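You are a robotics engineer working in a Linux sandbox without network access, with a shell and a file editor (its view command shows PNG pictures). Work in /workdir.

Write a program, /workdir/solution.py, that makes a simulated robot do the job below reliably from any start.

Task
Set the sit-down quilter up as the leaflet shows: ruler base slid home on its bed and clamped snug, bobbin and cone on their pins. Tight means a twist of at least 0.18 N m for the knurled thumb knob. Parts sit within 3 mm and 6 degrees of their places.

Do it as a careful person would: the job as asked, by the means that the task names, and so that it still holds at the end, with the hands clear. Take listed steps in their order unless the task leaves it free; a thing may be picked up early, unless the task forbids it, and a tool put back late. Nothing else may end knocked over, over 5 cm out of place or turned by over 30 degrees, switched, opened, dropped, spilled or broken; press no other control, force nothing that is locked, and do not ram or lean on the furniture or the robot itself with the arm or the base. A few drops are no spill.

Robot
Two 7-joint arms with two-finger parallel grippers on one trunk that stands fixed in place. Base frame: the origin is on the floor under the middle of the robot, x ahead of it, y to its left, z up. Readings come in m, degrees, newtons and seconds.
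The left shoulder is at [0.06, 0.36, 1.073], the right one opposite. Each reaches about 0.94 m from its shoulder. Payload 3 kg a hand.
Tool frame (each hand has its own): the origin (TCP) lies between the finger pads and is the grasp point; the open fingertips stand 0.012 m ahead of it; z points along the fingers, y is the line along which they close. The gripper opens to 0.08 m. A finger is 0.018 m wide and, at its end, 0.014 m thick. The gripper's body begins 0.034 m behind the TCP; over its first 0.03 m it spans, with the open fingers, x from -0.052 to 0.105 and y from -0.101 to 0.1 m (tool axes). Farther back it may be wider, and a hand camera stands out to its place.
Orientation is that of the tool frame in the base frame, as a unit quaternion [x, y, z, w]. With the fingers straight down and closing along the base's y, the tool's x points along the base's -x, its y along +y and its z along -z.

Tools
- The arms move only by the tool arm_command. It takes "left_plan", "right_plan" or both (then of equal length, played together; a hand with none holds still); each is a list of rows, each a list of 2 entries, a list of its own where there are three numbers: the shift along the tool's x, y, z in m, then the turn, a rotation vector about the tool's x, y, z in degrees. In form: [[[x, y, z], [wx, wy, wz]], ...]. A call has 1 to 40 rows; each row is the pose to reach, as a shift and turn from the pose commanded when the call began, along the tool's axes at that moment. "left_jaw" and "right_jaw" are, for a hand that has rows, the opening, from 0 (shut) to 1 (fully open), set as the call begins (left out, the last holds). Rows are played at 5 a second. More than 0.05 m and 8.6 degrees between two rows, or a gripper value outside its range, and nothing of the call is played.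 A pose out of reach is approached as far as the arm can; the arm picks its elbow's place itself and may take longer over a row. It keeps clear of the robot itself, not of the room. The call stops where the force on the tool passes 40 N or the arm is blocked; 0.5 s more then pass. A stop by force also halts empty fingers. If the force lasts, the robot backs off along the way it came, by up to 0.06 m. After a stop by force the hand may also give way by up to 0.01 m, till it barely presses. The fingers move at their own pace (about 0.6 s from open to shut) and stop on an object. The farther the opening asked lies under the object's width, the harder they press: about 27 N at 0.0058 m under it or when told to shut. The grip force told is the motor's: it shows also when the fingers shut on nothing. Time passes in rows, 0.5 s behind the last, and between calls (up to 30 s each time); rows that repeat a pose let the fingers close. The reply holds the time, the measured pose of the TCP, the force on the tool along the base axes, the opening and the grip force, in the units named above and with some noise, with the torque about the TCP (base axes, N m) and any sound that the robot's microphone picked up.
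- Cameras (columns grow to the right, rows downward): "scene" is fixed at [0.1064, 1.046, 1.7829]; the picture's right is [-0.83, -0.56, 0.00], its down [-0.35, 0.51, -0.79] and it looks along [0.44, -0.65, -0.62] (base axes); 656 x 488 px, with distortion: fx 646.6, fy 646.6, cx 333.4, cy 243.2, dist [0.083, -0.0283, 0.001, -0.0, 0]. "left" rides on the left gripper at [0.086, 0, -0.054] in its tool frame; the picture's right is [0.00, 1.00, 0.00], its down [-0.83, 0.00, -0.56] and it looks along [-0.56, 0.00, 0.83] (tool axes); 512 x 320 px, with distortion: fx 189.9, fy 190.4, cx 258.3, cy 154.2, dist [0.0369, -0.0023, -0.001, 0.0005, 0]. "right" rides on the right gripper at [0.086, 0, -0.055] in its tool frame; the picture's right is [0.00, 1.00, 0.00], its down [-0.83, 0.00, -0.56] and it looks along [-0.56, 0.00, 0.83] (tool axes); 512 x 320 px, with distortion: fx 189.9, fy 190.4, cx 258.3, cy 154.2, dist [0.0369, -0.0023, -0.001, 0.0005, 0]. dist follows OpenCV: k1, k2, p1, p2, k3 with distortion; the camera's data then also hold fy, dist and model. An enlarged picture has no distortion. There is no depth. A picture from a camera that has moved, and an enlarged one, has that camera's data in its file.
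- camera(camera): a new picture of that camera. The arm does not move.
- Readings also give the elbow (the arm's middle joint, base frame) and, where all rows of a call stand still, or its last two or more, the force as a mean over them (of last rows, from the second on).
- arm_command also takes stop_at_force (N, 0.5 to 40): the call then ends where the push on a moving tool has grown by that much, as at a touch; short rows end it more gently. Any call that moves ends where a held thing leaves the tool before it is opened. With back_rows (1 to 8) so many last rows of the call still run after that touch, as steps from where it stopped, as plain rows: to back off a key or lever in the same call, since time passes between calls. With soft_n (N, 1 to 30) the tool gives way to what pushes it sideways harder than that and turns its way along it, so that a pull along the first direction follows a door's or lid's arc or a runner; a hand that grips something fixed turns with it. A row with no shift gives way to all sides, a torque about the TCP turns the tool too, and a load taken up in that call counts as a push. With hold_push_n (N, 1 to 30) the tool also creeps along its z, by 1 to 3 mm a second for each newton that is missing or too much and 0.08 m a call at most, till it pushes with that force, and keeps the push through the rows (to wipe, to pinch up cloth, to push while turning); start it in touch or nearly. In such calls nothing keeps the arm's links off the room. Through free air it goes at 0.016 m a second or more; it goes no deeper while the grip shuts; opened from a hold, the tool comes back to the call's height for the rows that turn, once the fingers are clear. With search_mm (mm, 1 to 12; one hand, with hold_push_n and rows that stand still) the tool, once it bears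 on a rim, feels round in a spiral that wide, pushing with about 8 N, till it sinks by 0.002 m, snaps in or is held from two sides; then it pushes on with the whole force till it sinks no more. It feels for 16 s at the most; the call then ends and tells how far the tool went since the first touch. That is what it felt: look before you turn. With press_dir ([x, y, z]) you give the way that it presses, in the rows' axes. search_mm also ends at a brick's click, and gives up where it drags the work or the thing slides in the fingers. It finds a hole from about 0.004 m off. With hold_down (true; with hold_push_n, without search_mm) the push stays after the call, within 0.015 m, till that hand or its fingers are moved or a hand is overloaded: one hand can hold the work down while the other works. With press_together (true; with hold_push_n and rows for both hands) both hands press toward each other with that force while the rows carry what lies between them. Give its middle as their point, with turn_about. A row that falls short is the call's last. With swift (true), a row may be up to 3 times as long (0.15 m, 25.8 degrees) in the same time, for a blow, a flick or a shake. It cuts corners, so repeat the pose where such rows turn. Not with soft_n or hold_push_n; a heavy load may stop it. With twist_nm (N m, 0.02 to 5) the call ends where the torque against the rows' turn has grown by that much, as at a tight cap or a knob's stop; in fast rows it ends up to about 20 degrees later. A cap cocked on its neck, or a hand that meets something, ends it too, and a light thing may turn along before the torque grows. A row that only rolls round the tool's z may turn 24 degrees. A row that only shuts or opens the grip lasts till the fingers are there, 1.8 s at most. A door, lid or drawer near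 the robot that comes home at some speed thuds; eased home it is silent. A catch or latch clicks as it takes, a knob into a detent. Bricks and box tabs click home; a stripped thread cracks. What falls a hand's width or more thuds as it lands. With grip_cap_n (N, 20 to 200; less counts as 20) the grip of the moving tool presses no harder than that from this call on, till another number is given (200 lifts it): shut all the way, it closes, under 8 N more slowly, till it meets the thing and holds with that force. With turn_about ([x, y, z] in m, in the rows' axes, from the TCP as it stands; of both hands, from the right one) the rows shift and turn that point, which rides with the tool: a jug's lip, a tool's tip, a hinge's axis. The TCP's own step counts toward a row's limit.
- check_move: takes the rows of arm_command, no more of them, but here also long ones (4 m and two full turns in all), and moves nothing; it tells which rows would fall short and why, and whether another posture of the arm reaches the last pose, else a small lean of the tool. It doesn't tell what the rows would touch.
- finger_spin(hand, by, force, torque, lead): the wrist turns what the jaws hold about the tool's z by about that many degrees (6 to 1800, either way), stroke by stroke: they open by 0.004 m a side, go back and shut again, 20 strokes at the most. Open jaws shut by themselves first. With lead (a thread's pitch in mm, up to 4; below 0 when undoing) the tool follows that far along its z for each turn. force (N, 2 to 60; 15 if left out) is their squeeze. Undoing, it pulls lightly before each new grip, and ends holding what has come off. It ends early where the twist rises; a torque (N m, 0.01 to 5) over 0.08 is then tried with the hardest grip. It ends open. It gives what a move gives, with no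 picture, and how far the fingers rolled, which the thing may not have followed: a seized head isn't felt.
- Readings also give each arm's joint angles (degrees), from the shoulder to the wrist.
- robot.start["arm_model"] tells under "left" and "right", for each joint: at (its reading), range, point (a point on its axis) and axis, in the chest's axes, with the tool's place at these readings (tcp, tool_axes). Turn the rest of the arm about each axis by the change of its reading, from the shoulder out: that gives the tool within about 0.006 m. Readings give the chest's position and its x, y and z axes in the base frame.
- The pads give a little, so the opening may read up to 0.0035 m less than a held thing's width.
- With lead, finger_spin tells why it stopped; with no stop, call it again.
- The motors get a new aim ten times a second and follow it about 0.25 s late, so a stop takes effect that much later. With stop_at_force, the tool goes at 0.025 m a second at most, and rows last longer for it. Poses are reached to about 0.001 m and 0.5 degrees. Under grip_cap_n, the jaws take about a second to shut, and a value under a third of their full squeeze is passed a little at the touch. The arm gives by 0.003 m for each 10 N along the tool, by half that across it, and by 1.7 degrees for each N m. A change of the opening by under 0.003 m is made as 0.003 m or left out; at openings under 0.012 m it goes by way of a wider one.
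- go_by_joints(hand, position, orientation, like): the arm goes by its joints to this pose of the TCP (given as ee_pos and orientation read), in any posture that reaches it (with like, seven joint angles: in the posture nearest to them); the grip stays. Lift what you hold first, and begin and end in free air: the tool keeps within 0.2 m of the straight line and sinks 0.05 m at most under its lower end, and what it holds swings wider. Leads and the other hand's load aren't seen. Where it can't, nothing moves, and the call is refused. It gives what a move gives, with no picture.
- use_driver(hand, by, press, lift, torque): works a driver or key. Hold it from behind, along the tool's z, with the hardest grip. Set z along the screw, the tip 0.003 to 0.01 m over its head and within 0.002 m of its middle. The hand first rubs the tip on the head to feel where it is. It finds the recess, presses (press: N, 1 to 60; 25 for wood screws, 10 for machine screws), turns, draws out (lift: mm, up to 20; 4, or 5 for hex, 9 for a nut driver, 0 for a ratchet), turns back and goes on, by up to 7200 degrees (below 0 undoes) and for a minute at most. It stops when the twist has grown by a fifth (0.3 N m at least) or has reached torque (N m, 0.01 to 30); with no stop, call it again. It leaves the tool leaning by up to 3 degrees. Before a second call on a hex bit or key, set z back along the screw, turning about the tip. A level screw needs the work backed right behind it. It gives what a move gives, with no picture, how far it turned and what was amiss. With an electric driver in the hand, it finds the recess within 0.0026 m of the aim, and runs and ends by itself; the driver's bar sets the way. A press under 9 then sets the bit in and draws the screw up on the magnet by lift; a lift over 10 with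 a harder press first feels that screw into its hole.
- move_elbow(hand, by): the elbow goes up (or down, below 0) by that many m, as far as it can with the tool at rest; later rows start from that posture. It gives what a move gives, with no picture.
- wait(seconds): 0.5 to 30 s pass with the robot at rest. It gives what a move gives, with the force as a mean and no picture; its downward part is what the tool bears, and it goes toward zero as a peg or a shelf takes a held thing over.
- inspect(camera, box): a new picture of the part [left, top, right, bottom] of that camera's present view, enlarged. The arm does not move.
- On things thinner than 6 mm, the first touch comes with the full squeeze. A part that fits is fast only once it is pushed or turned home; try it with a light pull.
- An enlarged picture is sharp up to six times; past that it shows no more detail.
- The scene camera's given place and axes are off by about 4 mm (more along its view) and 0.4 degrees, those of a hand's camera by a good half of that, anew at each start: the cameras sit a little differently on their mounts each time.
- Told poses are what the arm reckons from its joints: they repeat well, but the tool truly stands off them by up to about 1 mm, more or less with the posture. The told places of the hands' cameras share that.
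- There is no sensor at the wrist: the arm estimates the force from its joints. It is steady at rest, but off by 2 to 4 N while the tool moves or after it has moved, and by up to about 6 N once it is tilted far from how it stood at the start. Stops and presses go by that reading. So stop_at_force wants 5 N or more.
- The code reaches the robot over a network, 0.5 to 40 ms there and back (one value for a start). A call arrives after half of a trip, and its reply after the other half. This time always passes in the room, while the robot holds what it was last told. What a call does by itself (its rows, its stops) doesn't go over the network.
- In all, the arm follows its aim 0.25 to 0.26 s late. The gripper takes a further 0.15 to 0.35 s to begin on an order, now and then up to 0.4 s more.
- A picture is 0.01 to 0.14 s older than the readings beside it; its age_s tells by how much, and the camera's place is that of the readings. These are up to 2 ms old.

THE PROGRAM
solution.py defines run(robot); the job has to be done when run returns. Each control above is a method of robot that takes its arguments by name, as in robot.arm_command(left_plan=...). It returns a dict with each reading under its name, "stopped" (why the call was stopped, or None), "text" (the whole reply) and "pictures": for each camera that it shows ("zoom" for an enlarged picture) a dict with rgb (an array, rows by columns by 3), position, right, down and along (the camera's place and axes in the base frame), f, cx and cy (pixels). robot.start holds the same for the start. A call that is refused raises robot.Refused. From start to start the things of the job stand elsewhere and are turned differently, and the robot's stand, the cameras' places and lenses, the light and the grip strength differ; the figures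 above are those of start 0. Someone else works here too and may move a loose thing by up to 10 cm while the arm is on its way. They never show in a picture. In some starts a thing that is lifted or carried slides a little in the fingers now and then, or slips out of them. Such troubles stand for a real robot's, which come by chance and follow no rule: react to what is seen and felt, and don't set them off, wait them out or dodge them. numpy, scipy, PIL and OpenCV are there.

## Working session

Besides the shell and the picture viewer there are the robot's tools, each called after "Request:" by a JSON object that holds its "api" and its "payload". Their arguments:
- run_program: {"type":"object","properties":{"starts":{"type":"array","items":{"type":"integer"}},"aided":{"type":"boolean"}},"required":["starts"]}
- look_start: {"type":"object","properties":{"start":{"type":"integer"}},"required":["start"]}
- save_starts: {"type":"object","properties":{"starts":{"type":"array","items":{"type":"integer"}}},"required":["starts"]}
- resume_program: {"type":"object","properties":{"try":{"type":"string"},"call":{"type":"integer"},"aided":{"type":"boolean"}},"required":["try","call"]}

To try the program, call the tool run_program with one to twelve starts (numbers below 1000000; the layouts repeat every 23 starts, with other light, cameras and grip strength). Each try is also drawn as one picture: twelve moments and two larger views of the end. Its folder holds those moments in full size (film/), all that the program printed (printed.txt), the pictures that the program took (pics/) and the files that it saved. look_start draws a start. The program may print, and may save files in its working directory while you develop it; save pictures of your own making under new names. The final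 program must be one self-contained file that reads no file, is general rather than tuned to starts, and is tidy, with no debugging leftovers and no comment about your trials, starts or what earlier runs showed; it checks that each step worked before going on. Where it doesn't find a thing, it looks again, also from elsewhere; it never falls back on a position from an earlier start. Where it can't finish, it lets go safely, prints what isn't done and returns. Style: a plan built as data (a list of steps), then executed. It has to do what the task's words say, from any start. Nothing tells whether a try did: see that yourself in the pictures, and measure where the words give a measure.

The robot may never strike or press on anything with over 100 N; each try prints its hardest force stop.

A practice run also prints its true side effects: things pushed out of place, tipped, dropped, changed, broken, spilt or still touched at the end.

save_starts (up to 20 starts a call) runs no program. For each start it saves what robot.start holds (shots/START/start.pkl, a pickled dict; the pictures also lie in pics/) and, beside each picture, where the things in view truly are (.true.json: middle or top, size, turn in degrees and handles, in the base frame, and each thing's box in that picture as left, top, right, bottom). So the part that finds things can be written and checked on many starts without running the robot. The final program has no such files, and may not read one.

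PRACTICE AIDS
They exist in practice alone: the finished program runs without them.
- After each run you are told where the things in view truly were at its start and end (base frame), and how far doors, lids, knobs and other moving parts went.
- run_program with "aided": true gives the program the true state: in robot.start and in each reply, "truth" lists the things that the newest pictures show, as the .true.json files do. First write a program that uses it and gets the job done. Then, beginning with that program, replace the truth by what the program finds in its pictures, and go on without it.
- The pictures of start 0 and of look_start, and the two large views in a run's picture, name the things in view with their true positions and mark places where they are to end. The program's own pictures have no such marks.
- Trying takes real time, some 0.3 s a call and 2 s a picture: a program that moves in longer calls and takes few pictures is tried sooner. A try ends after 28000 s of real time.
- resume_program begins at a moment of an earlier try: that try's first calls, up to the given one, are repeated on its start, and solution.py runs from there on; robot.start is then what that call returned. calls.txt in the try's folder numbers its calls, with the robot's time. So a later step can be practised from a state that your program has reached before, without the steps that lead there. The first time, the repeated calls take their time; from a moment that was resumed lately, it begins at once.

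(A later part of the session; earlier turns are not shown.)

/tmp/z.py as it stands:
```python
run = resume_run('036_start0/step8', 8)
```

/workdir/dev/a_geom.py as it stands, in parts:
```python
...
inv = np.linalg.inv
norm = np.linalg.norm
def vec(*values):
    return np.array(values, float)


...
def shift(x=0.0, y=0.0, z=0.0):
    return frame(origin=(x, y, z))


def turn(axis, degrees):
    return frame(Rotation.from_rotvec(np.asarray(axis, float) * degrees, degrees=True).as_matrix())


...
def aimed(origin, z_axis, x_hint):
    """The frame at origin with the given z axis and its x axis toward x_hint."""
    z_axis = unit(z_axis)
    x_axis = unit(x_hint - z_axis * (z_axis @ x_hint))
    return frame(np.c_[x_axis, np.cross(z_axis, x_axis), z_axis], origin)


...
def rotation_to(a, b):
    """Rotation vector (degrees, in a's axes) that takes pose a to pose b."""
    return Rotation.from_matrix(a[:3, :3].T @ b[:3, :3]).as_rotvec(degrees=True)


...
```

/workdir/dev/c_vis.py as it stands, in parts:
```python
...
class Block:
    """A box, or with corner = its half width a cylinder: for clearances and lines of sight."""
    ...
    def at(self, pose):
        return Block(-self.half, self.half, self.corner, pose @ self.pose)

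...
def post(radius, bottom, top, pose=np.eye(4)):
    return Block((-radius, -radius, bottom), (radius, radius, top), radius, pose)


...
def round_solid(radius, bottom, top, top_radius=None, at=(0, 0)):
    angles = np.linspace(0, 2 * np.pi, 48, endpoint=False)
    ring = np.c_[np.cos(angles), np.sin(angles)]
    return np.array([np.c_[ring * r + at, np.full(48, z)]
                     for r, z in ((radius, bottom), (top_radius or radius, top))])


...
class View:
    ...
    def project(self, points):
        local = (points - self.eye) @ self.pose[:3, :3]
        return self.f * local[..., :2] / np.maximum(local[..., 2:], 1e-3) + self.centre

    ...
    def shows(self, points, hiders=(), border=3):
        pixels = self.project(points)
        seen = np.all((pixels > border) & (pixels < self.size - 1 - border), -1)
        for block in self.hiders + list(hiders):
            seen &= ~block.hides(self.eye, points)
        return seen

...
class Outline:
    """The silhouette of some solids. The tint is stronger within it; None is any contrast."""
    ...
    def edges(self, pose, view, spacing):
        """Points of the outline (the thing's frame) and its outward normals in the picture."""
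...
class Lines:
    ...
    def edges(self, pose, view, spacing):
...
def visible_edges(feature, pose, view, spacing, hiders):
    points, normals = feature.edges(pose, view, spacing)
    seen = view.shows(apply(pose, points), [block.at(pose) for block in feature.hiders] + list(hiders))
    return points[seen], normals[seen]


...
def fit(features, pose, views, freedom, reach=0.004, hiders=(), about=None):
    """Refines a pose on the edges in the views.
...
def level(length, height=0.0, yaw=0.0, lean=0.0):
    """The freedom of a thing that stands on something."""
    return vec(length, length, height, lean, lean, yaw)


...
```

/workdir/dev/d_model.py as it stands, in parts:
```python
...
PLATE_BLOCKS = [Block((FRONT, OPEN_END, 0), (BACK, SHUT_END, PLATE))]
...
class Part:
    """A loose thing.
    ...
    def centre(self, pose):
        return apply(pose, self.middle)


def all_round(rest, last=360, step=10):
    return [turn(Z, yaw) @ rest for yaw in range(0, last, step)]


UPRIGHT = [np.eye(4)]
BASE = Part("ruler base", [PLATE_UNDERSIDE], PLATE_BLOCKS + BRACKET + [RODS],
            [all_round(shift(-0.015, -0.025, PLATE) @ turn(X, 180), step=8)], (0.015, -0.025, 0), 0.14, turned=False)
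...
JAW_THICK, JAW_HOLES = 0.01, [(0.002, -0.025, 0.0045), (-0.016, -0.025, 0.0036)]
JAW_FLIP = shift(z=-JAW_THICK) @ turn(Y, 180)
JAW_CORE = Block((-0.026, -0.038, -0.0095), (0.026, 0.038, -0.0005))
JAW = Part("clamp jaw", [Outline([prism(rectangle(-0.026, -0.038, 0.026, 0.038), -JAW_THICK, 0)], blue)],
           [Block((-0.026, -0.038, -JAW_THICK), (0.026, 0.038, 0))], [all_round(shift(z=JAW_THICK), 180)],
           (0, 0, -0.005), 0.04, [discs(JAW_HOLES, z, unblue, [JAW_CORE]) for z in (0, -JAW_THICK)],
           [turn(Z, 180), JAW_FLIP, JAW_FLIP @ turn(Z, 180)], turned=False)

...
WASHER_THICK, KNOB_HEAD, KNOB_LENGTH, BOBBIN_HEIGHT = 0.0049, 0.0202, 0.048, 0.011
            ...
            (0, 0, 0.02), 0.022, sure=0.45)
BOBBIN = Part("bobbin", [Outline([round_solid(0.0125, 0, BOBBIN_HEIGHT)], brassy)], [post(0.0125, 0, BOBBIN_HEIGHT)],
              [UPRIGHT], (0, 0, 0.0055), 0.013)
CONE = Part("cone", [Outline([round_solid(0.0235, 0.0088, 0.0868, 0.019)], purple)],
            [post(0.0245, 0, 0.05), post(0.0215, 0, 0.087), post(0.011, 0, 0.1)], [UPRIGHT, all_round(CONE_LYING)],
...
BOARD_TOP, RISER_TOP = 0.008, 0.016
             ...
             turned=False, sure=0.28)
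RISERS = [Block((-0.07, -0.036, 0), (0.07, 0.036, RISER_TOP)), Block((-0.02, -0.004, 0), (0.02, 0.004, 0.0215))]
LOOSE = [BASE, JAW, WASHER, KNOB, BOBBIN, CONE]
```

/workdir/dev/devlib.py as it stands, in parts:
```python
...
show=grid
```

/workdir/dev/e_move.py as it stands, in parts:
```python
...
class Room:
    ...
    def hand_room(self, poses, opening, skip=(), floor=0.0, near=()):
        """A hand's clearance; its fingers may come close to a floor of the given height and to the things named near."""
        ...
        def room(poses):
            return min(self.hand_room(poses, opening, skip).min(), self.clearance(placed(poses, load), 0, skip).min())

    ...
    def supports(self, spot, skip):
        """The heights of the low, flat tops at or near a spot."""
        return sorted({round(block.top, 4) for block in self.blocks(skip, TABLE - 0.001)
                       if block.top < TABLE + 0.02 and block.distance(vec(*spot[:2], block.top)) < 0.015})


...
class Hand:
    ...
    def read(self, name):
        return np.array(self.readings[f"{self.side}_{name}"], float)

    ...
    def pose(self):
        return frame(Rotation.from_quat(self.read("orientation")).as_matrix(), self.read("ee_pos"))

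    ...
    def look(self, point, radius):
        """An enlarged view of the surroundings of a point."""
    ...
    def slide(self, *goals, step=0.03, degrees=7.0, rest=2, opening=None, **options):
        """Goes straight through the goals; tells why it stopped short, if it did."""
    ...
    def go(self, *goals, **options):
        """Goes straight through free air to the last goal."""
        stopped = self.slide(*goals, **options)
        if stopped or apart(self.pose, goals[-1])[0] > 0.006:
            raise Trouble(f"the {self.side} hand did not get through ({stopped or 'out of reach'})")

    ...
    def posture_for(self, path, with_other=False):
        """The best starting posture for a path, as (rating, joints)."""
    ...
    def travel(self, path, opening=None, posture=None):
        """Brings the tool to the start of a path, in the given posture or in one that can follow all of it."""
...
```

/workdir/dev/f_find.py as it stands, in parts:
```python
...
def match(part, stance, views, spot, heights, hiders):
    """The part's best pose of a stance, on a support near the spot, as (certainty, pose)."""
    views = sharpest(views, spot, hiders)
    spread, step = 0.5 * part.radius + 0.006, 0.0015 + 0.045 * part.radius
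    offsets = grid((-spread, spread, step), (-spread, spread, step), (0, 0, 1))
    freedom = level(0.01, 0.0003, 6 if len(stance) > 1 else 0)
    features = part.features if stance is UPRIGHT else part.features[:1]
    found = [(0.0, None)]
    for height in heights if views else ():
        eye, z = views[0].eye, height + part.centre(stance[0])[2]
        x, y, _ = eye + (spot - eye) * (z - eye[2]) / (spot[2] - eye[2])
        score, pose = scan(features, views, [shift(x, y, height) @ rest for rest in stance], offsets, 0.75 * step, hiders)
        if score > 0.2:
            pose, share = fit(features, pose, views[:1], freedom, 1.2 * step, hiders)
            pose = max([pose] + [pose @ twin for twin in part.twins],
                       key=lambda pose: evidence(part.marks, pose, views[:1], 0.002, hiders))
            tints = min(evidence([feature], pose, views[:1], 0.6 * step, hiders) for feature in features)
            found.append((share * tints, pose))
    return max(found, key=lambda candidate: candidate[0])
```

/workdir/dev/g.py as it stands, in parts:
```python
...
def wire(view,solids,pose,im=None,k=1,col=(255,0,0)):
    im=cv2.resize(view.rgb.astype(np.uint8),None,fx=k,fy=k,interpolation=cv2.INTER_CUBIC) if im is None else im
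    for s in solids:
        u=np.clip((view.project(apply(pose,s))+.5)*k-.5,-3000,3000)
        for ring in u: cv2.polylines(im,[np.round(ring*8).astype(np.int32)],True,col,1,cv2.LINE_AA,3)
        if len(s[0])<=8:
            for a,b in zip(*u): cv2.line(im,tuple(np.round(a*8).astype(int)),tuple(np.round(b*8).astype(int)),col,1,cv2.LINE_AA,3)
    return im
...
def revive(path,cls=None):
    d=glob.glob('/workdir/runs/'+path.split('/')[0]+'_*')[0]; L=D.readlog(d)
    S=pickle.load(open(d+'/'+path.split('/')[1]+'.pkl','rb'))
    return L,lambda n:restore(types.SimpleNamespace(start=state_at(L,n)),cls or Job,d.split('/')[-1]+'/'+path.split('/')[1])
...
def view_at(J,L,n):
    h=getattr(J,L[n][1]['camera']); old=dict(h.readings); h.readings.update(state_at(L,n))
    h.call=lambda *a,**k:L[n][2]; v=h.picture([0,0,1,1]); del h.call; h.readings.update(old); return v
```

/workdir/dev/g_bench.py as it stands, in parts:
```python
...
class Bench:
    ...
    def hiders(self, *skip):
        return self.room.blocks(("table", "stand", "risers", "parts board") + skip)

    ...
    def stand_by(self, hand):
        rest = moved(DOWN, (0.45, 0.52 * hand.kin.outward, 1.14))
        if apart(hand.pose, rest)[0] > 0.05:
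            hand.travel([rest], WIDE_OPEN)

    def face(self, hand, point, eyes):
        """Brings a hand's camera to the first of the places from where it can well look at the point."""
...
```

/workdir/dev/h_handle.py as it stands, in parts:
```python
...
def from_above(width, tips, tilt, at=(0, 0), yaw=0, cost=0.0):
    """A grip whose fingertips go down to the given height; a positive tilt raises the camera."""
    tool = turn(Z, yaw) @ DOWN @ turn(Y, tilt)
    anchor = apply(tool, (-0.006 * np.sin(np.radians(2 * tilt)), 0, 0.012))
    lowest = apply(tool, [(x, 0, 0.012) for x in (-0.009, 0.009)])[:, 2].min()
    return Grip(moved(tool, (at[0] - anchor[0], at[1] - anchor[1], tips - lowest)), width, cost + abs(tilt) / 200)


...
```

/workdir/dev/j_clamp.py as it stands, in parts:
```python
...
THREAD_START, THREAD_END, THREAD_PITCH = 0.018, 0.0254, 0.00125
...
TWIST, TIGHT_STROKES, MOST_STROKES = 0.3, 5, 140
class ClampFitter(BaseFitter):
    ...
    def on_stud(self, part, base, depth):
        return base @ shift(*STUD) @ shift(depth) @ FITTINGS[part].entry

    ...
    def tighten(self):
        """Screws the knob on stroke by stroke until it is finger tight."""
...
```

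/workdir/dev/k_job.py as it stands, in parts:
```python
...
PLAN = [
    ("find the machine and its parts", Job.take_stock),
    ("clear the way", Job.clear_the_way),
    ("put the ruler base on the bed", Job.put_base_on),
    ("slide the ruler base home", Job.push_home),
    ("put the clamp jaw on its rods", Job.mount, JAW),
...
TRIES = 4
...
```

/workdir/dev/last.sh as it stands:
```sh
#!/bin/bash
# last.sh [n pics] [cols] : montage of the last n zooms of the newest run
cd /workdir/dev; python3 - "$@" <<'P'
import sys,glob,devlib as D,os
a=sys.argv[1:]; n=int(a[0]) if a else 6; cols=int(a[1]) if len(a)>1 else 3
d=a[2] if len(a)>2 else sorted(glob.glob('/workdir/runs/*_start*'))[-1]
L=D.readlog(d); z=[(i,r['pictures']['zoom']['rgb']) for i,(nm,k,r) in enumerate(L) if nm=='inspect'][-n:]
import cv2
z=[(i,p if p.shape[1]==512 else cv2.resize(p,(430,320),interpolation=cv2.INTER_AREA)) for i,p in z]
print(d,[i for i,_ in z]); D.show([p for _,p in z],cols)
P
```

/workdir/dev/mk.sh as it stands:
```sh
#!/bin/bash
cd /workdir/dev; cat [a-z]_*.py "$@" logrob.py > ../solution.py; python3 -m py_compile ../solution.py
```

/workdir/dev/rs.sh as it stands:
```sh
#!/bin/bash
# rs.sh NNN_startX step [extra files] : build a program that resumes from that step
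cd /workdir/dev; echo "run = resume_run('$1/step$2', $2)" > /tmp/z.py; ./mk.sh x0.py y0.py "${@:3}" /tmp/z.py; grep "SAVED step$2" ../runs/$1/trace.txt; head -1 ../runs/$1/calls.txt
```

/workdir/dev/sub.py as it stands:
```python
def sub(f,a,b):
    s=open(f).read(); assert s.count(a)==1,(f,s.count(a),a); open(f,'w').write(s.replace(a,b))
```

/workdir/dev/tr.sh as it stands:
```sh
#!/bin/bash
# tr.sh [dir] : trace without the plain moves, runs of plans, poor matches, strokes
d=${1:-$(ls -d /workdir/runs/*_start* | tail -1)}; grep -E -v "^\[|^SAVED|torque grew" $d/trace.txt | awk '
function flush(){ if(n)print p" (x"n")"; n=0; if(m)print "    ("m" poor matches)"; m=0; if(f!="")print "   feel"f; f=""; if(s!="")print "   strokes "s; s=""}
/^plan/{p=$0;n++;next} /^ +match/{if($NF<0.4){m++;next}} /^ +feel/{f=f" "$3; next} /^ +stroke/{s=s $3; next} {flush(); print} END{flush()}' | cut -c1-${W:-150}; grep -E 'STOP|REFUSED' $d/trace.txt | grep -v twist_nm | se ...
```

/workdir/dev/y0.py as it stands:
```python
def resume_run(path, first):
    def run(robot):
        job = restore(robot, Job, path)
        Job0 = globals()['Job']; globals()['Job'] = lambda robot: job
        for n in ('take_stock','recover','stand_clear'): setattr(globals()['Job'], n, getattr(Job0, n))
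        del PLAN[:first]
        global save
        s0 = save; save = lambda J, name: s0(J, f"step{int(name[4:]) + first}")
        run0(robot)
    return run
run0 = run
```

View /workdir/runs/038_start2/film.png

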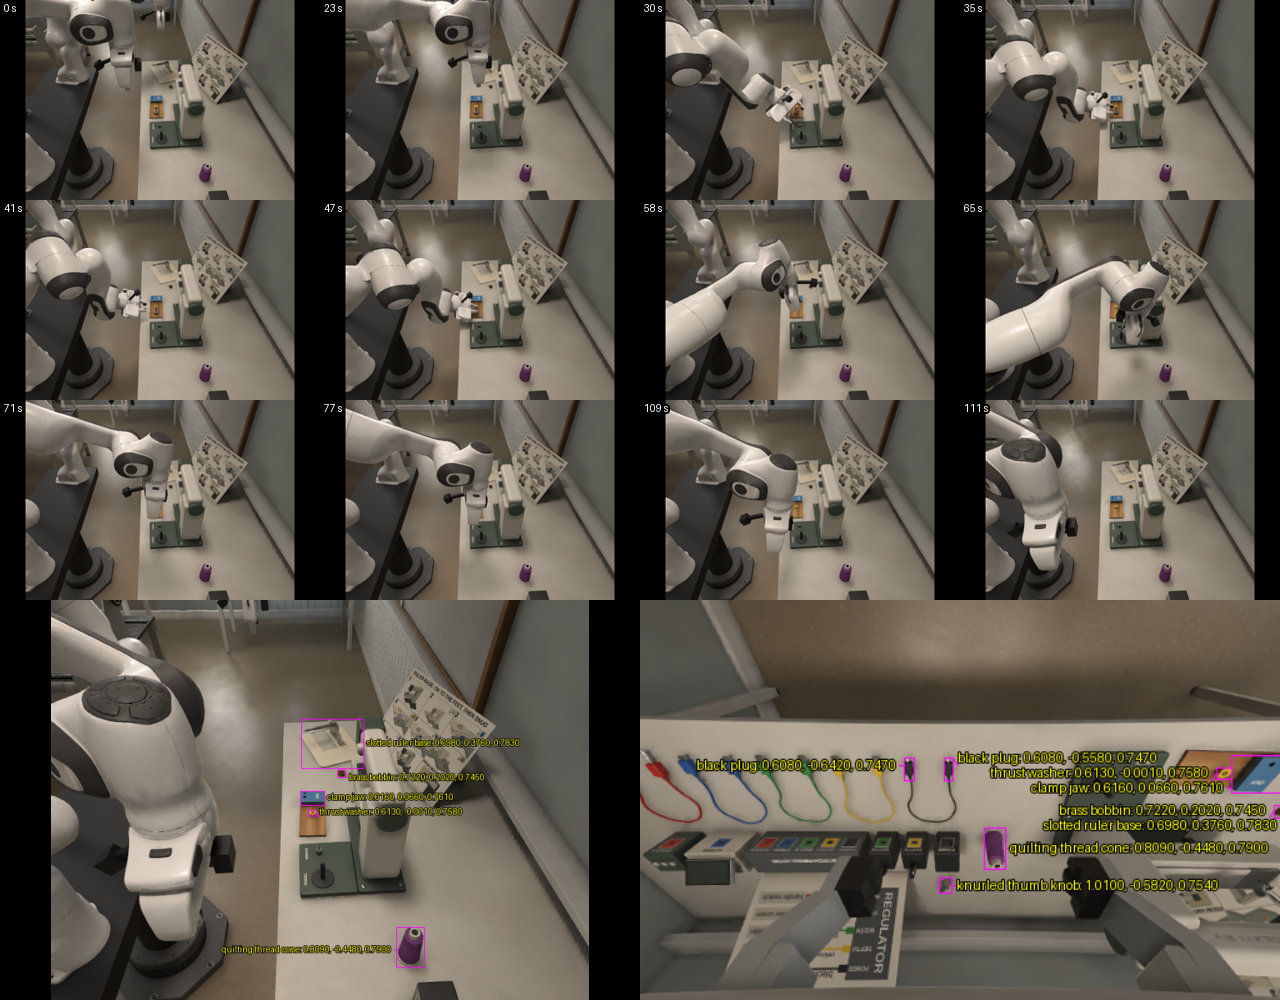

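```bash
cd /workdir/dev; cat > z1.py <<'P'
def measure(J,hand,tag):
    B=J.poses[BASE]; P=J.on_stud(JAW,B,0.041); point=JAW.centre(P)
    eyes=[point+J.machine[:3,:3]@(-0.17,y,z) for z in (0.02,0.05,0.08) for y in (0,0.05,-0.05)]
    print('face',J.face(hand,point,eyes))
    hid=[b.at(B) for b in PLATE_BLOCKS]+J.room.things['knob']+J.room.things['washer']
    v=hand.look(point,0.055); s=P
    for k in range(2): s,sh=fit(JAW.features,s,[v],level(0.004,0.003,3,8),0.005,hid)
    print('ROLL',tag,round(sh,2),(s[:3,3]-P[:3,3])*1000,rotation_to(P,s))
    print([t for t in hand.readings.get('truth',[]) if t['name'] in('clamp jaw','slotted ruler base','knurled thumb knob')] if isinstance(hand.readings.get('truth'),list) else hand.readings.get('truth'))
    return s
def exp(J):
    global MOST_STROKES
    h=J.left
    measure(J,h,'before')
    J.tighten()
    s=measure(J,h,'after')
    up=s@shift(0.002,-0.025)@turn(Z,-rotation_to(J.on_stud(JAW,J.poses[BASE],0.041),s)[2])@shift(-0.002,0.025)
    for tilt in (-10,-20,-28):
        g=from_above(0,0.002-JAW_THICK,tilt,(0.0405,0.002),-90)
        path=[up@shift(0.01)@g.pose@shift(z=-0.05),up@shift(0.01)@g.pose,up@shift(-0.002)@g.pose]
        print(tilt,J.room.hand_room(path,0,(JAW.name,)),h.posture_for(path)[0])
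        if h.posture_for(path)[0]>0.3 and J.room.hand_room(path,0,(JAW.name,)).min()>0.003: break
    h.travel(path,0); h.go(path[1],step=0.01)
    for x in (0.006,0.004,0.003,0.002,0.001,0,-0.001,-0.002,-0.003):
        if h.slide(up@shift(x)@g.pose,step=0.001,rest=3,stop_at_force=20): break
        print('x',x,(inv(up)@h.pose@inv(g.pose))[0,3]*1000,h.read('mean force'))
    h.go(path[1],path[0],step=0.01)
    measure(J,h,'pushed')
    J.tighten()
    measure(J,h,'again')
PLAN[7:]=[('exp',exp)]; TRIES=1
P
./rs.sh 038_start1 7 z1.py
```

```text
SAVED step7 at call 378
1 1.8 s arm_command
```

Request:
{"api": "resume_program", "payload": {"try": "038_start1", "call": 378, "aided": true}}

```text
start 1: the program ran to its end; ended at 1018 s after 187 calls; force stops 1, the hardest at 40 N; side effects: none; picture: runs/039_start1/film.png
truly, at the start (base frame, m): slotted ruler base middle [0.756, 0.345, 0.783], turned 94.0 degrees; clamp jaw middle [0.662, 0.142, 0.761], turned -112.0 degrees; thrust washer middle [0.636, 0.08, 0.758], turned -112.0 degrees; brass bobbin middle [0.552, -0.088, 0.745], turned 14.0 degrees; quilting thread cone middle [0.646, -0.347, 0.79], turned 140.0 degrees; knurled thumb knob middle [0.616, 0.032, 0.772], turned -112.0 degrees; small ribbed board middle [0.641, 0.091, 0.75], turned -112.0 degrees
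truly, at the end (base frame, m): slotted ruler base middle [0.792, 0.049, 0.842], turned -90.0 degrees; clamp jaw middle [0.734, 0.017, 0.836], turned -90.0 degrees; thrust washer middle [0.727, 0.019, 0.811], turned -90.0 degrees; brass bobbin middle [0.552, -0.088, 0.745], turned 14.0 degrees; quilting thread cone middle [0.646, -0.347, 0.79], turned 140.0 degrees; knurled thumb knob middle [0.7, 0.018, 0.812], turned -90.0 degrees; black plug middle [0.608, -0.558, 0.747], turned 90.0 degrees; black plug middle [0.608, -0.642, 0.747], turned 90.0 degrees
cpu 6 Stopped: the left hand did not get through (stopped in row 8 (left hand): the force on the tool passed its limit at 40 N (the readings are from after the stop); the commanded pose is now the measured
```

```bash
cd /workdir/dev; W=700 ./tr.sh | cut -c1-700; tail -32 ../runs/039_start1/trace.txt | cut -c1-200; ./last.sh 6 3
```

```text
STEP exp
face True
ROLL before 0.91 [ 0.4019 -0.5123 -0.7271] [-0.9002 -0.0447 -0.5388]
   strokes 010000000000000000000000000000000000000000012345
ROLL tight 0.0 [0. 0. 0.] [0. 0. 0.]
  confirm knob 0.73 0.72 [-1.2  0.2  1.2] [ 0.1  2.5 -0. ]
face True
ROLL after 0.88 [ 1.0469 -3.6465 -0.6542] [-0.703   0.0792 -5.8241]
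-10 [0.0309 0.0009 0.0009] 1.0
-20 [0.0239 0.0016 0.0016] 1.0
-28 [0.0177 0.002  0.002 ] 1.0
       ['stopped in row 8 (left hand): the force on the tool passed its limit at 40 N (the readings are from after the stop); the commanded pose is now the measured one']
TROUBLE the left hand did not get through (stopped in row 8 (left hand): the force on the tool passed its limit at 40 N (the readings are from after the stop); the commanded pose is now the measured one)
Stopped: the left hand did not get through (stopped in row 8 (left hand): the force on the tool passed its limit at 40 N (the readings are from after the stop); the commanded pose is now the measured one). Not done: exp.
[180] arm l8 t1005 [0.7237,-0.03,0.839] F[-25.47,2.62,7.35]  in row 8 (left hand): the force on the tool passed its limit at 40 N (the readings are from after the stop); 
[164] arm l10 t982 [0.6596,0.0194,0.8455] F[0.6,-2.04,0.46] M[0.28,0.13,0.06] g0.0359/0.1 q[70,48,-47,113,-44,-7,-90]  
ROLL tight 0.0 [0. 0. 0.] [0. 0. 0.]
  confirm knob 0.73 0.72 [-1.2  0.2  1.2] [ 0.1  2.5 -0. ]
[167] go_ l0 t984 [0.5997,0.0191,0.8757] F[-0.3,-3.2,-0.5] M[0.25,-0.2,0.34] g0.0359/0.0 q[84,43,-57,124,-45,-8,-87]  
[168] go_ l0 t986 [0.6543,0.0495,0.9081] F[0.3,-4.6,-0.1] M[0.45,-0.27,0.23] g0.0359/0.0 q[86,48,-58,122,-4,0,-81]  
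[169] go_ l0 t987 [0.6726,0.0887,0.918] F[-0.1,-4.2,-0.9] M[0.44,-0.38,0.43] g0.0359/0.1 q[87,52,-60,120,30,6,-69]  
[170] go_ l0 t989 [0.6663,0.1072,0.9052] F[1.0,-2.7,0.4] M[0.3,-0.05,0.42] g0.0359/0.1 q[88,55,-60,118,67,11,-61]  
[171] go_ l0 t990 [0.6593,0.0895,0.8843] F[-0.4,-2.5,1.0] M[0.28,0.05,0.19] g0.0359/0.0 q[90,60,-62,114,108,19,-55]  
[172] go_ l0 t992 [0.663,0.0445,0.8782] F[0.0,-2.3,1.5] M[0.35,0.23,0.21] g0.0359/0.1 q[93,67,-66,112,149,28,-48]  
[173] arm l3 t994 [0.6629,0.0443,0.8784] F[-0.08,-3.35,0.59] M[0.38,0.14,0.3] g0.0795/0.0 q[93,67,-66,112,148,28,-48] {'left_jaw': 1.0} 
face True
ROLL after 0.88 [ 1.0469 -3.6465 -0.6542] [-0.703   0.0792 -5.8241]
[{'name': 'slotted ruler base', 'centre': [0.792, 0.049, 0.842], 'size': [0.23, 0.087, 0.186], 'yaw': -90.0, 'tilt': 90, 'foot_top_z': [0.799, 0.886]}, {'name': 'clamp jaw', 'centre': [0.734, 0.017, 0
-10 [0.0309 0.0009 0.0009] 1.0
-20 [0.0239 0.0016 0.0016] 1.0
-28 [0.0177 0.002  0.002 ] 1.0
[175] go_ l0 t996 [0.6447,0.0751,0.871] F[1.4,-2.0,0.3] M[0.27,0.04,0.24] g0.0795/0.1 q[94,66,-62,113,114,14,-83]  
[176] go_ l0 t998 [0.6419,0.0528,0.8914] F[-0.5,-2.9,0.4] M[0.22,-0.01,0.43] g0.0795/0.0 q[94,64,-57,116,76,-2,-115]  
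[177] go_ l0 t1000 [0.6217,-0.0307,0.8931] F[-0.6,-2.6,0.2] M[0.04,-0.18,0.47] g0.0795/0.0 q[97,66,-56,117,42,-13,-148]  
[178] go_ l0 t1001 [0.6814,-0.0306,0.8629] F[-2.8,-0.9,0.3] M[0.03,-0.11,0.12] g0.0795/0.0 q[86,72,-54,106,39,-13,-145]  
[179] arm l3 t1003 [0.6817,-0.03,0.8627] F[-1.82,-1.89,1.16] M[0.07,-0.05,0.23] g0.0/30.8 q[86,72,-54,106,39,-13,-145] {'left_jaw': 0.0} 
[180] arm l8 t1005 [0.7237,-0.03,0.839] F[-25.47,2.62,7.35] M[0.34,-0.01,0.34] g0.0/1.1 q[80,78,-54,96,37,-10,-142]  STOP stopped in row 8 (left hand): the force on the tool passed its limit at 40 N (
       ['stopped in row 8 (left hand): the force on the tool passed its limit at 40 N (the readings are from after the stop); the commanded pose is now the measured one']
TROUBLE the left hand did not get through (stopped in row 8 (left hand): the force on the tool passed its limit at 40 N (the readings are from after the stop); the commanded pose is now the measured o
[181] arm l7 t1007 [0.689,-0.0296,0.858] F[1.38,-2.69,-0.86] M[0.17,-0.2,0.34] g0.0/0.1 q[85,73,-54,104,37,-12,-143] {'stop_at_force': 15} 
[182] go_ l0 t1009 [0.6295,-0.0286,0.8889] F[1.1,-4.5,-0.9] M[0.27,-0.25,0.44] g0.0/0.0 q[96,66,-57,117,37,-14,-143]  
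[183] go_ l0 t1011 [0.6912,0.2404,1.0268] F[-1.6,-2.6,-0.8] M[0.27,-0.34,0.22] g0.0/0.1 q[92,62,-82,123,34,21,-114]  
[184] go_ l0 t1013 [0.5728,0.4535,1.1257] F[0.7,-3.9,0.1] M[0.4,-0.26,0.24] g0.0/0.1 q[91,59,-109,129,36,56,-89]  
[185] go_ l0 t1015 [0.3892,0.52,1.1706] F[0.9,-2.2,-0.2] M[0.3,0.04,0.14] g0.0/0.0 q[86,58,-135,134,37,94,-63]  
[186] go_ l0 t1016 [0.4496,0.5199,1.14] F[-2.9,-3.1,-0.6] M[0.32,-0.37,0.25] g0.0/0.0 q[82,54,-125,130,42,88,-59]  
[187] arm l3 t1018 [0.4496,0.5198,1.1402] F[-2.39,-2.85,-0.54] M[0.32,-0.3,0.26] g0.0799/0.0 q[82,54,-125,130,42,88,-59] {'left_jaw': 1.0} 
Stopped: the left hand did not get through (stopped in row 8 (left hand): the force on the tool passed its limit at 40 N (the readings are from after the stop); the commanded pose is now the measured 
/workdir/runs/039_start1 [7, 165, 166, 174]
```

View /workdir/pics/a.png

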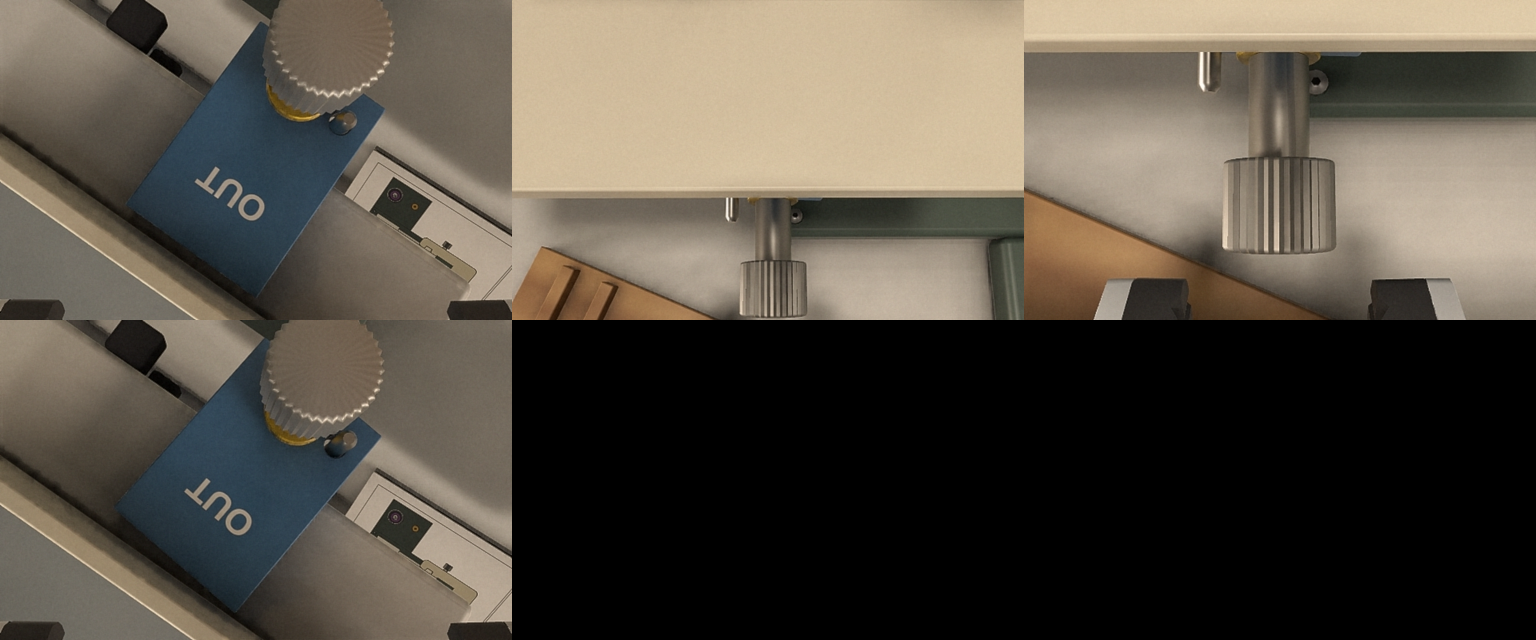

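```bash
cd /workdir/dev; cat > z1.py <<'P'
def measure(J,hand,tag):
    B=J.poses[BASE]; P=J.on_stud(JAW,B,0.041); point=JAW.centre(P)
    eyes=[point+J.machine[:3,:3]@(-0.17,y,z) for z in (0.02,0.05,0.08) for y in (0,0.05,-0.05)]
    J.stand_by(hand.other); J.face(hand,point,eyes)
    hid=[b.at(B) for b in PLATE_BLOCKS]+J.room.things['knob']+J.room.things['washer']
    v=hand.look(point,0.055); s=P
    for k in range(2): s,sh=fit(JAW.features,s,[v],level(0.004,0.003,3,8),0.005,hid)
    print('ROLL',tag,round(sh,2),(s[:3,3]-P[:3,3])*1000,rotation_to(P,s),[t['centre'] for t in hand.readings.get('truth',[]) if t['name'] in('clamp jaw','slotted ruler base','knurled thumb knob','thrust washer')])
    return s
def nudge(J,h,s):
    up=s@shift(0.002,-0.025)@turn(Z,-rotation_to(J.on_stud(JAW,J.poses[BASE],0.041),s)[2])@shift(-0.002,0.025)
    g=from_above(0,0.0045-JAW_THICK,-15,(0.0405,0.004),-90)
    path=[up@shift(0.01)@g.pose@shift(z=-0.05),up@shift(0.01)@g.pose,up@shift(-0.002)@g.pose]
    h.travel(path,0); h.go(path[1],step=0.01,stop_at_force=8)
    for x in (0.006,0.004,0.003,0.002,0.001,0,-0.001,-0.002):
        if h.slide(up@shift(x)@g.pose,step=0.001,rest=3,stop_at_force=20): break
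        print('x',x,round((inv(up)@h.pose@inv(g.pose))[0,3]*1000,1),h.read('mean force'))
    h.go(path[1],path[0],step=0.01)
def exp(J):
    h=J.left; G=globals()
    def turnit(most,need,start):
        G.update(MOST_STROKES=most,TIGHT_STROKES=need,THREAD_START=start)
        try: J.tighten()
        except Trouble as e: print(e)
    G['roll_of']=lambda *a:None
    turnit(28,5,0.018); measure(J,h,'28')
    turnit(8,5,0.0228); measure(J,h,'36')
    turnit(20,1,0.0242); s=measure(J,h,'first trip')
    nudge(J,h,s); measure(J,h,'pushed')
    turnit(20,5,0.0254); s=measure(J,h,'tight')
    nudge(J,h,s); measure(J,h,'pushed')
    turnit(20,5,0.0254); s=measure(J,h,'tight')
PLAN[7:]=[('exp',exp)]; TRIES=1
P
./rs.sh 038_start1 7 z1.py
```

```text
SAVED step7 at call 378
1 1.8 s arm_command
```

Request:
{"api": "resume_program", "payload": {"try": "038_start1", "call": 378, "aided": true}}

```text
start 1: the program ran to its end; ended at 1239 s after 311 calls; force stops 0; side effects: none; picture: runs/040_start1/film.png
truly, at the start (base frame, m): slotted ruler base middle [0.756, 0.345, 0.783], turned 94.0 degrees; clamp jaw middle [0.662, 0.142, 0.761], turned -112.0 degrees; thrust washer middle [0.636, 0.08, 0.758], turned -112.0 degrees; brass bobbin middle [0.552, -0.088, 0.745], turned 14.0 degrees; quilting thread cone middle [0.646, -0.347, 0.79], turned 140.0 degrees; knurled thumb knob middle [0.616, 0.032, 0.772], turned -112.0 degrees; small ribbed board middle [0.641, 0.091, 0.75], turned -112.0 degrees
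truly, at the end (base frame, m): slotted ruler base middle [0.792, 0.049, 0.842], turned -90.0 degrees; clamp jaw middle [0.734, 0.019, 0.836], turned -90.0 degrees; thrust washer middle [0.727, 0.018, 0.811], turned -90.0 degrees; brass bobbin middle [0.552, -0.088, 0.745], turned 14.0 degrees; quilting thread cone middle [0.646, -0.347, 0.79], turned 140.0 degrees; knurled thumb knob middle [0.7, 0.018, 0.812], turned -90.0 degrees; small ribbed board middle [0.641, 0.091, 0.75], turned -112.0 degrees; black plug middle [0.608, -0.558, 0.747], turned 90.0 degrees; black plug middle [0.608, -0.642, 0.747], turned 90.0 degrees
cpu 13 The quilter is set up.
```

```bash
cd /workdir/dev; W=220 ./tr.sh
```

```text
STEP exp
   strokes 0100001000000000100000000000
the knob does not come tight
ROLL 28 0.91 [-0.2734 -1.0208 -0.6657] [-0.9102 -1.0386 -0.4875] [[0.792, 0.049, 0.842], [0.733, 0.02, 0.836], [0.724, 0.019, 0.811], [0.697, 0.019, 0.812]]
   strokes 00000000
the knob does not come tight
ROLL 36 0.91 [ 0.4995 -0.8116 -0.5751] [-0.8581 -0.8116 -0.4869] [[0.793, 0.049, 0.842], [0.733, 0.02, 0.836], [0.726, 0.019, 0.811], [0.699, 0.019, 0.812]]
   strokes 00000001
  confirm knob 0.67 0.77 [-1.9  0.1  0.5] [0.4 1.2 0.1]
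ROLL first trip 0.94 [ 0.8902 -1.3121 -0.7036] [-0.6977 -0.7727 -1.2132] [[0.792, 0.049, 0.842], [0.734, 0.019, 0.836], [0.726, 0.018, 0.811], [0.699, 0.019, 0.812]]
x 0.006 6.1 [-0.24 -4.66  0.4 ]
x 0.004 4.5 [-0.15 -2.45 -1.57]
x 0.003 3.1 [-1.08 -1.93 -1.04]
x 0.002 1.5 [-0.2  -4.57 -0.03]
x 0.001 1.5 [-0.09 -4.73 -0.02]
x 0 0.3 [-0.77 -2.64  0.32]
x -0.001 -1.1 [-0.95 -4.51 -1.39]
x -0.002 -1.6 [-2.24 -5.62 -1.41]
ROLL pushed 0.93 [ 0.557  -0.5754 -0.6556] [-0.7641 -0.2994 -1.194 ] [[0.792, 0.049, 0.842], [0.734, 0.02, 0.836], [0.726, 0.019, 0.811], [0.699, 0.02, 0.812]]
   strokes 123012345
  confirm knob 0.86 0.73 [-1.1 -0.2  1.6] [-0.2  2.8  0. ]
ROLL tight 0.92 [ 0.7776 -1.9171 -0.733 ] [-0.5697 -0.8283 -1.3622] [[0.792, 0.049, 0.842], [0.734, 0.019, 0.836], [0.726, 0.018, 0.811], [0.7, 0.018, 0.812]]
x 0.006 6.4 [-0.54 -3.61 -0.22]
x 0.004 4.1 [-2.06 -4.72 -1.52]
x 0.003 3.2 [ 0.76 -2.72  0.26]
x 0.002 2.1 [ 0.29 -4.16 -1.18]
x 0.001 0.8 [-1.12 -4.74  0.29]
x 0 0.3 [-0.93 -4.05 -0.16]
x -0.001 -1.4 [-0.41 -2.86 -0.93]
x -0.002 -1.3 [-0.63 -2.44 -0.86]
ROLL pushed 0.93 [ 0.213  -1.0512 -0.8331] [-1.0202 -0.9892 -1.3109] [[0.792, 0.049, 0.842], [0.733, 0.02, 0.836], [0.726, 0.019, 0.811], [0.699, 0.019, 0.812]]
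   strokes 12345
  confirm knob 0.65 0.74 [-1.5 -0.4  1. ] [ 0.3  2.2 -0.1]
ROLL tight 0.94 [ 0.7177 -1.5531 -0.6073] [-0.7122 -1.0577 -1.4181] [[0.792, 0.049, 0.842], [0.734, 0.019, 0.836], [0.727, 0.018, 0.811], [0.7, 0.018, 0.812]]
The quilter is set up.
```

```bash
cd /workdir/dev; sed -n '/TROUBLE the right arm/,/TROUBLE the knob/p' ../runs/038_start2/trace.txt | cut -c1-120 | grep -v "^plan" | head -40; ./last.sh 9 3 /workdir/runs/038_start2
```

```text
TROUBLE the right arm was stopped on its way (stopped (right hand): the held thing left the tool; the commanded pose is 
[47] go_ r0 t65 [0.6385,-0.3825,1.0152] F[-1.7,0.3,-1.1] M[-0.01,0.13,-0.15] g0.0/29.3 q[-60,63,88,92,-53,105,-148]  
[48] go_ r0 t66 [0.6205,-0.3468,1.0452] F[-1.1,-1.0,-1.5] M[0.09,0.06,-0.29] g0.0/29.4 q[-62,52,87,97,-44,99,-107]  
[49] go_ r0 t68 [0.6029,-0.3203,1.0585] F[-1.1,-0.7,-1.1] M[-0.02,0.01,-0.18] g0.0/29.2 q[-63,35,81,104,-29,89,-69]  
[50] go_ r0 t70 [0.5911,-0.3086,1.0613] F[-0.4,-1.1,-2.6] M[0.11,0.08,-0.19] g0.0/29.5 q[-64,21,77,109,-18,80,-30]  
[51] go_ r0 t71 [0.587,-0.3117,1.063] F[-1.1,-1.0,-1.5] M[-0.04,0.11,-0.21] g0.0/29.8 q[-64,6,71,115,-5,71,10]  
[52] go_ r0 t72 [0.5872,-0.3118,1.032] F[-1.4,0.5,-0.4] M[-0.07,-0.04,-0.11] g0.0/29.5 q[-61,11,69,118,-9,68,12]  
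[53] arm r3 t74 [0.587,-0.312,1.0328] F[-2.31,0.79,-0.39] M[0.05,-0.17,-0.16] g0.08/0.0 q[-61,10,69,118,-9,68,12] {'righ
    match knob [ 0.621 -0.383  0.76 ] 0.0
    match knob [ 0.621 -0.383  0.76 ] 0.0
    match knob [ 0.621 -0.383  0.76 ] 0.0
    match knob [ 0.621 -0.383  0.76 ] 0.0
    match knob [ 0.611 -0.061  0.768] 0.1
    match knob [ 0.611 -0.061  0.768] 0.27
    match knob [ 0.611 -0.061  0.768] 0.06
    match knob [ 0.611 -0.061  0.768] 0.1
    match knob [0.617 0.076 0.768] 0.0
    match knob [0.617 0.076 0.768] 0.28
    match knob [0.617 0.076 0.768] 0.0
    match knob [0.617 0.076 0.768] 0.85
TROUBLE the knob cannot be moved out of the way
/workdir/runs/038_start2 [25, 28, 30, 34, 54, 55, 56, 57, 58]
```

View /workdir/pics/a.png

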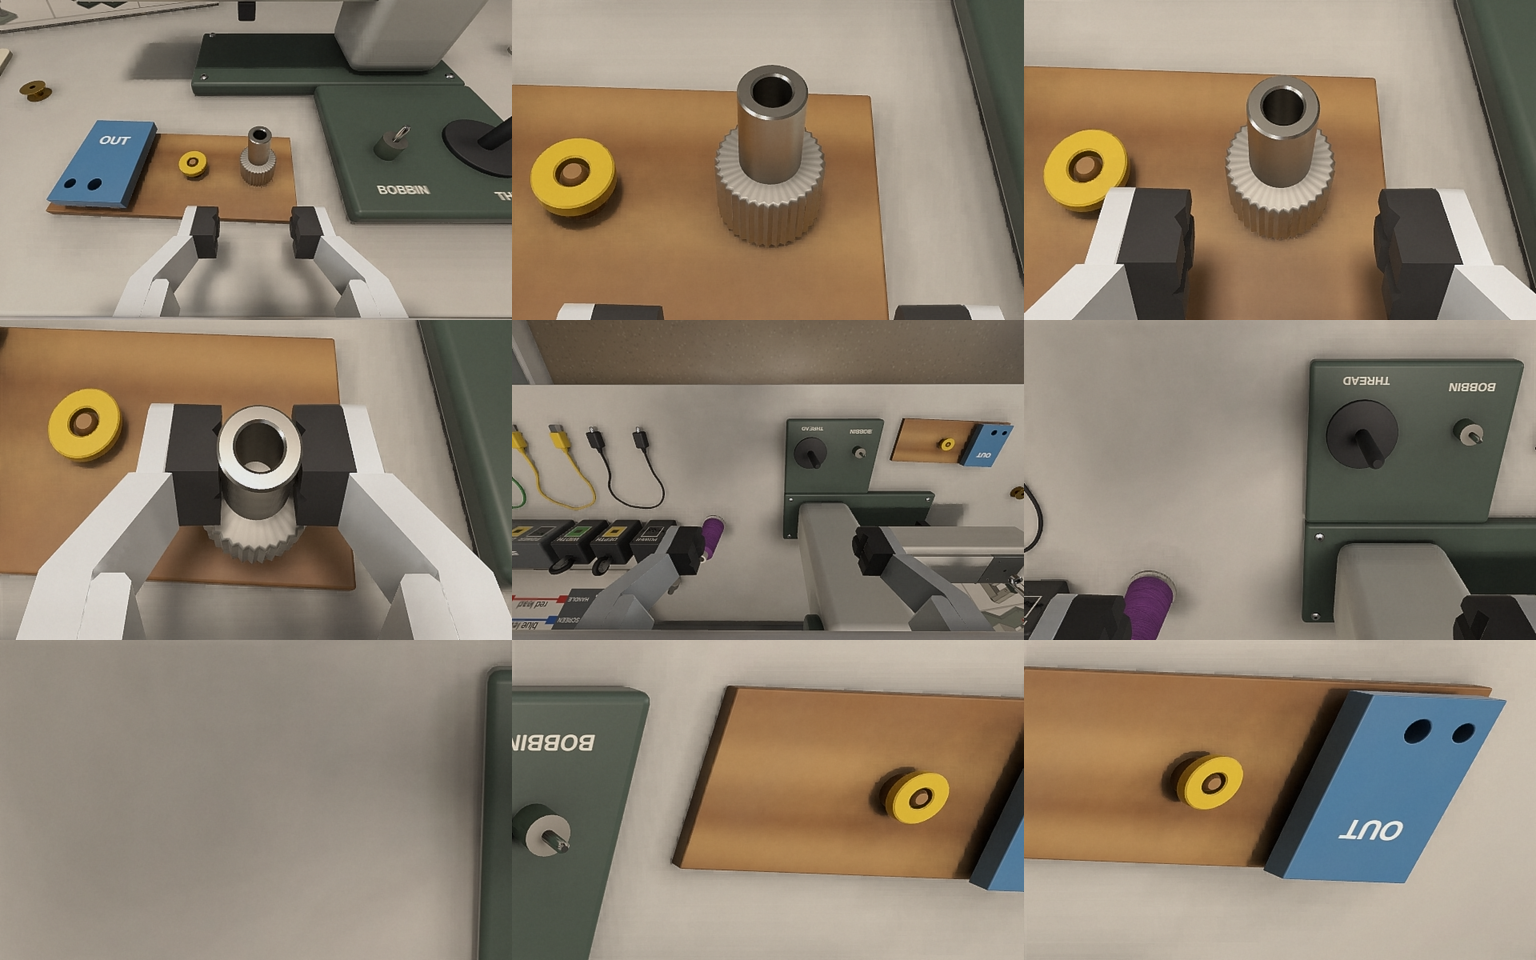

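```bash
cd /workdir/dev; mkdir -p bak1; cp [a-z]_*.py bak1/; python3 - <<'P'
from sub import sub
# ---- model
sub('d_model.py','''BOBBIN = Part("bobbin", [Outline([round_solid(0.0125, 0, BOBBIN_HEIGHT)], brassy)], [post(0.0125, 0, BOBBIN_HEIGHT)],
              [UPRIGHT], (0, 0, 0.0055), 0.013)
''','''BOBBIN = Part("bobbin", [Outline([round_solid(0.0125, 0, 0.0009), round_solid(0.0045, 0.0009, 0.0101),
                                  round_solid(0.0125, 0.0101, BOBBIN_HEIGHT)], brassy)],
              [post(0.0125, 0, BOBBIN_HEIGHT)], [UPRIGHT, all_round(shift(-0.0055, 0, 0.0125) @ turn(Y, 90), 180)],
              (0, 0, 0.0055), 0.013, twins=[shift(z=BOBBIN_HEIGHT) @ turn(X, 180)])
''')
sub('d_model.py','''RISERS = [Block((-0.07, -0.036, 0), (0.07, 0.036, RISER_TOP)), Block((-0.02, -0.004, 0), (0.02, 0.004, 0.0215))]
''','''JAW_PLACE, WASHER_PLACE, KNOB_PLACE = shift(-0.0505), shift(0.0165), shift(0.0685)
RISERS = [Block((-0.02, -0.03, 0), (0.02, 0.03, RISER_TOP), 0, JAW_PLACE), post(0.009, 0, RISER_TOP, WASHER_PLACE),
          post(0.003, 0, 0.0215, WASHER_PLACE)]
''')
sub('d_model.py','''JAW_CORE = ''','''JAW_STANDING = shift(0, -0.005, 0.038) @ turn(X, 90)
JAW_CORE = ''')
sub('d_model.py','''           [Block((-0.026, -0.038, -JAW_THICK), (0.026, 0.038, 0))], [all_round(shift(z=JAW_THICK), 180)],
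''','''           [Block((-0.026, -0.038, -JAW_THICK), (0.026, 0.038, 0))],
           [all_round(rest, 180) for rest in (shift(z=JAW_THICK), JAW_STANDING, shift(0, -0.005, 0.026) @ aimed((0, 0, 0), -Y, Z))],
''')
# ---- finder
sub('f_find.py','''            found.append((share * tints, pose))
''','''            whole = len(features[0].edges(pose, views[0], 2)[0])
            in_sight = len(visible_edges(features[0], pose, views[0], 2, hiders)[0]) / max(whole, 1)
            found.append((share * tints * min(in_sight / 0.6, 1), pose))
''')
P
cat > t45.py <<'P'
exec(open('/workdir/dev/g.py').read())
L,rv=revive('036/step8'); 
idx=[i for i in range(400,len(L)) if L[i][0]=='inspect']; print(idx)
J=rv(idx[0]); c=vec(0.659,-0.079,0.770); ims=[]
for i in idx:
    v=view_at(J,L,i)
    if not v.shows(c,J.hiders('bobbin'),12): continue
    res=[match(BOBBIN,st,[v],c+vec(0.004,-0.003,-0.01),J.room.supports(c,tuple(p.name for p in LOOSE)),J.hiders('bobbin')) for st in BOBBIN.stances]
    print(i,round(v.f),[(round(s,2),p is not None and BOBBIN.centre(p)) for s,p in res])
    s,p=max(res,key=lambda r:r[0]); u=v.project(c).astype(int); r=int(v.f*0.03/norm(v.eye-c))
    im=wire(v,BOBBIN.features[0].solids,p,k=3) if p is not None else cv2.resize(v.rgb.astype(np.uint8),None,fx=3,fy=3)
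    ims.append(cv2.resize(im[max(0,3*(u[1]-r)):3*(u[1]+r),max(0,3*(u[0]-r)):3*(u[0]+r)],(300,300)))
D.show(ims[:10],5)
P
OMP_NUM_THREADS=1 python3 t45.py
```

```text
[401, 406, 407, 408, 409, 410, 411, 412, 413, 420, 421, 422, 423, 424, 425, 426, 427, 434, 435, 436, 437, 438, 439, 440, 441, 448, 449, 450, 451, 452, 453, 454, 455, 463, 464, 465, 466, 467, 468, 469, 470, 475, 476, 477, 478, 479, 480, 481, 482, 488, 489, 490, 491, 492, 493, 494, 495, 502, 503, 504, 505, 506, 507, 508, 509, 516, 517, 518, 519, 520, 521, 522, 523, 530, 531, 532, 533, 534, 535, 536, 537, 545, 546, 547, 548, 549, 550, 551, 552, 557, 558, 559, 560, 561, 562, 563, 564]
406 196 [(np.float64(0.61), array([ 0.6624, -0.0748,  0.7635])), (np.float64(0.59), array([ 0.6575, -0.0792,  0.7705]))]
407 428 [(np.float64(0.34), array([ 0.6596, -0.0786,  0.7635])), (np.float64(0.68), array([ 0.6585, -0.0797,  0.7705]))]
408 1145 [(np.float64(0.22), array([ 0.6595, -0.0785,  0.7635])), (np.float64(0.94), array([ 0.6588, -0.0798,  0.7705]))]
420 196 [(np.float64(0.17), array([ 0.6662, -0.0827,  0.7635])), (np.float64(0.23), array([ 0.6587, -0.0784,  0.7705]))]
422 736 [(np.float64(0.17), array([ 0.6689, -0.0849,  0.7635])), (np.float64(0.96), array([ 0.6586, -0.0791,  0.7705]))]
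434 196 [(np.float64(0.16), array([ 0.6566, -0.0804,  0.7635])), (0.0, False)]
436 1157 [(np.float64(0.1), array([ 0.6535, -0.0766,  0.7635])), (np.float64(0.87), array([ 0.6597, -0.0797,  0.7705]))]
448 196 [(np.float64(0.48), array([ 0.663 , -0.0857,  0.7635])), (np.float64(0.71), array([ 0.6592, -0.0813,  0.7705]))]
450 1146 [(np.float64(0.24), array([ 0.6611, -0.087 ,  0.7635])), (np.float64(0.94), array([ 0.6587, -0.0808,  0.7705]))]
488 196 [(np.float64(0.55), array([ 0.6623, -0.075 ,  0.7635])), (np.float64(0.59), array([ 0.6578, -0.0792,  0.7705]))]
489 428 [(np.float64(0.38), array([ 0.6596, -0.079 ,  0.7635])), (np.float64(0.67), array([ 0.6585, -0.0797,  0.7705]))]
490 1155 [(np.float64(0.23), array([ 0.6601, -0.0789,  0.7635])), (np.float64(1.0), array([ 0.659 , -0.0798,  0.7705]))]
502 196 [(np.float64(0.21), array([ 0.6658, -0.0823,  0.7635])), (np.float64(0.15), array([ 0.6607, -0.079 ,  0.7705]))]
504 744 [(np.float64(0.16), array([ 0.668 , -0.0839,  0.7635])), (np.float64(0.97), array([ 0.6585, -0.0792,  0.7705]))]
516 196 [(np.float64(0.14), array([ 0.6513, -0.0735,  0.7635])), (0.0, False)]
518 1157 [(np.float64(0.08), array([ 0.6571, -0.0789,  0.7635])), (np.float64(0.89), array([ 0.6598, -0.0798,  0.7705]))]
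530 196 [(0.0, False), (np.float64(0.57), array([ 0.6594, -0.0825,  0.7705]))]
532 1168 [(np.float64(0.2), array([ 0.6613, -0.0861,  0.7635])), (np.float64(0.97), array([ 0.6588, -0.0808,  0.7705]))]
```

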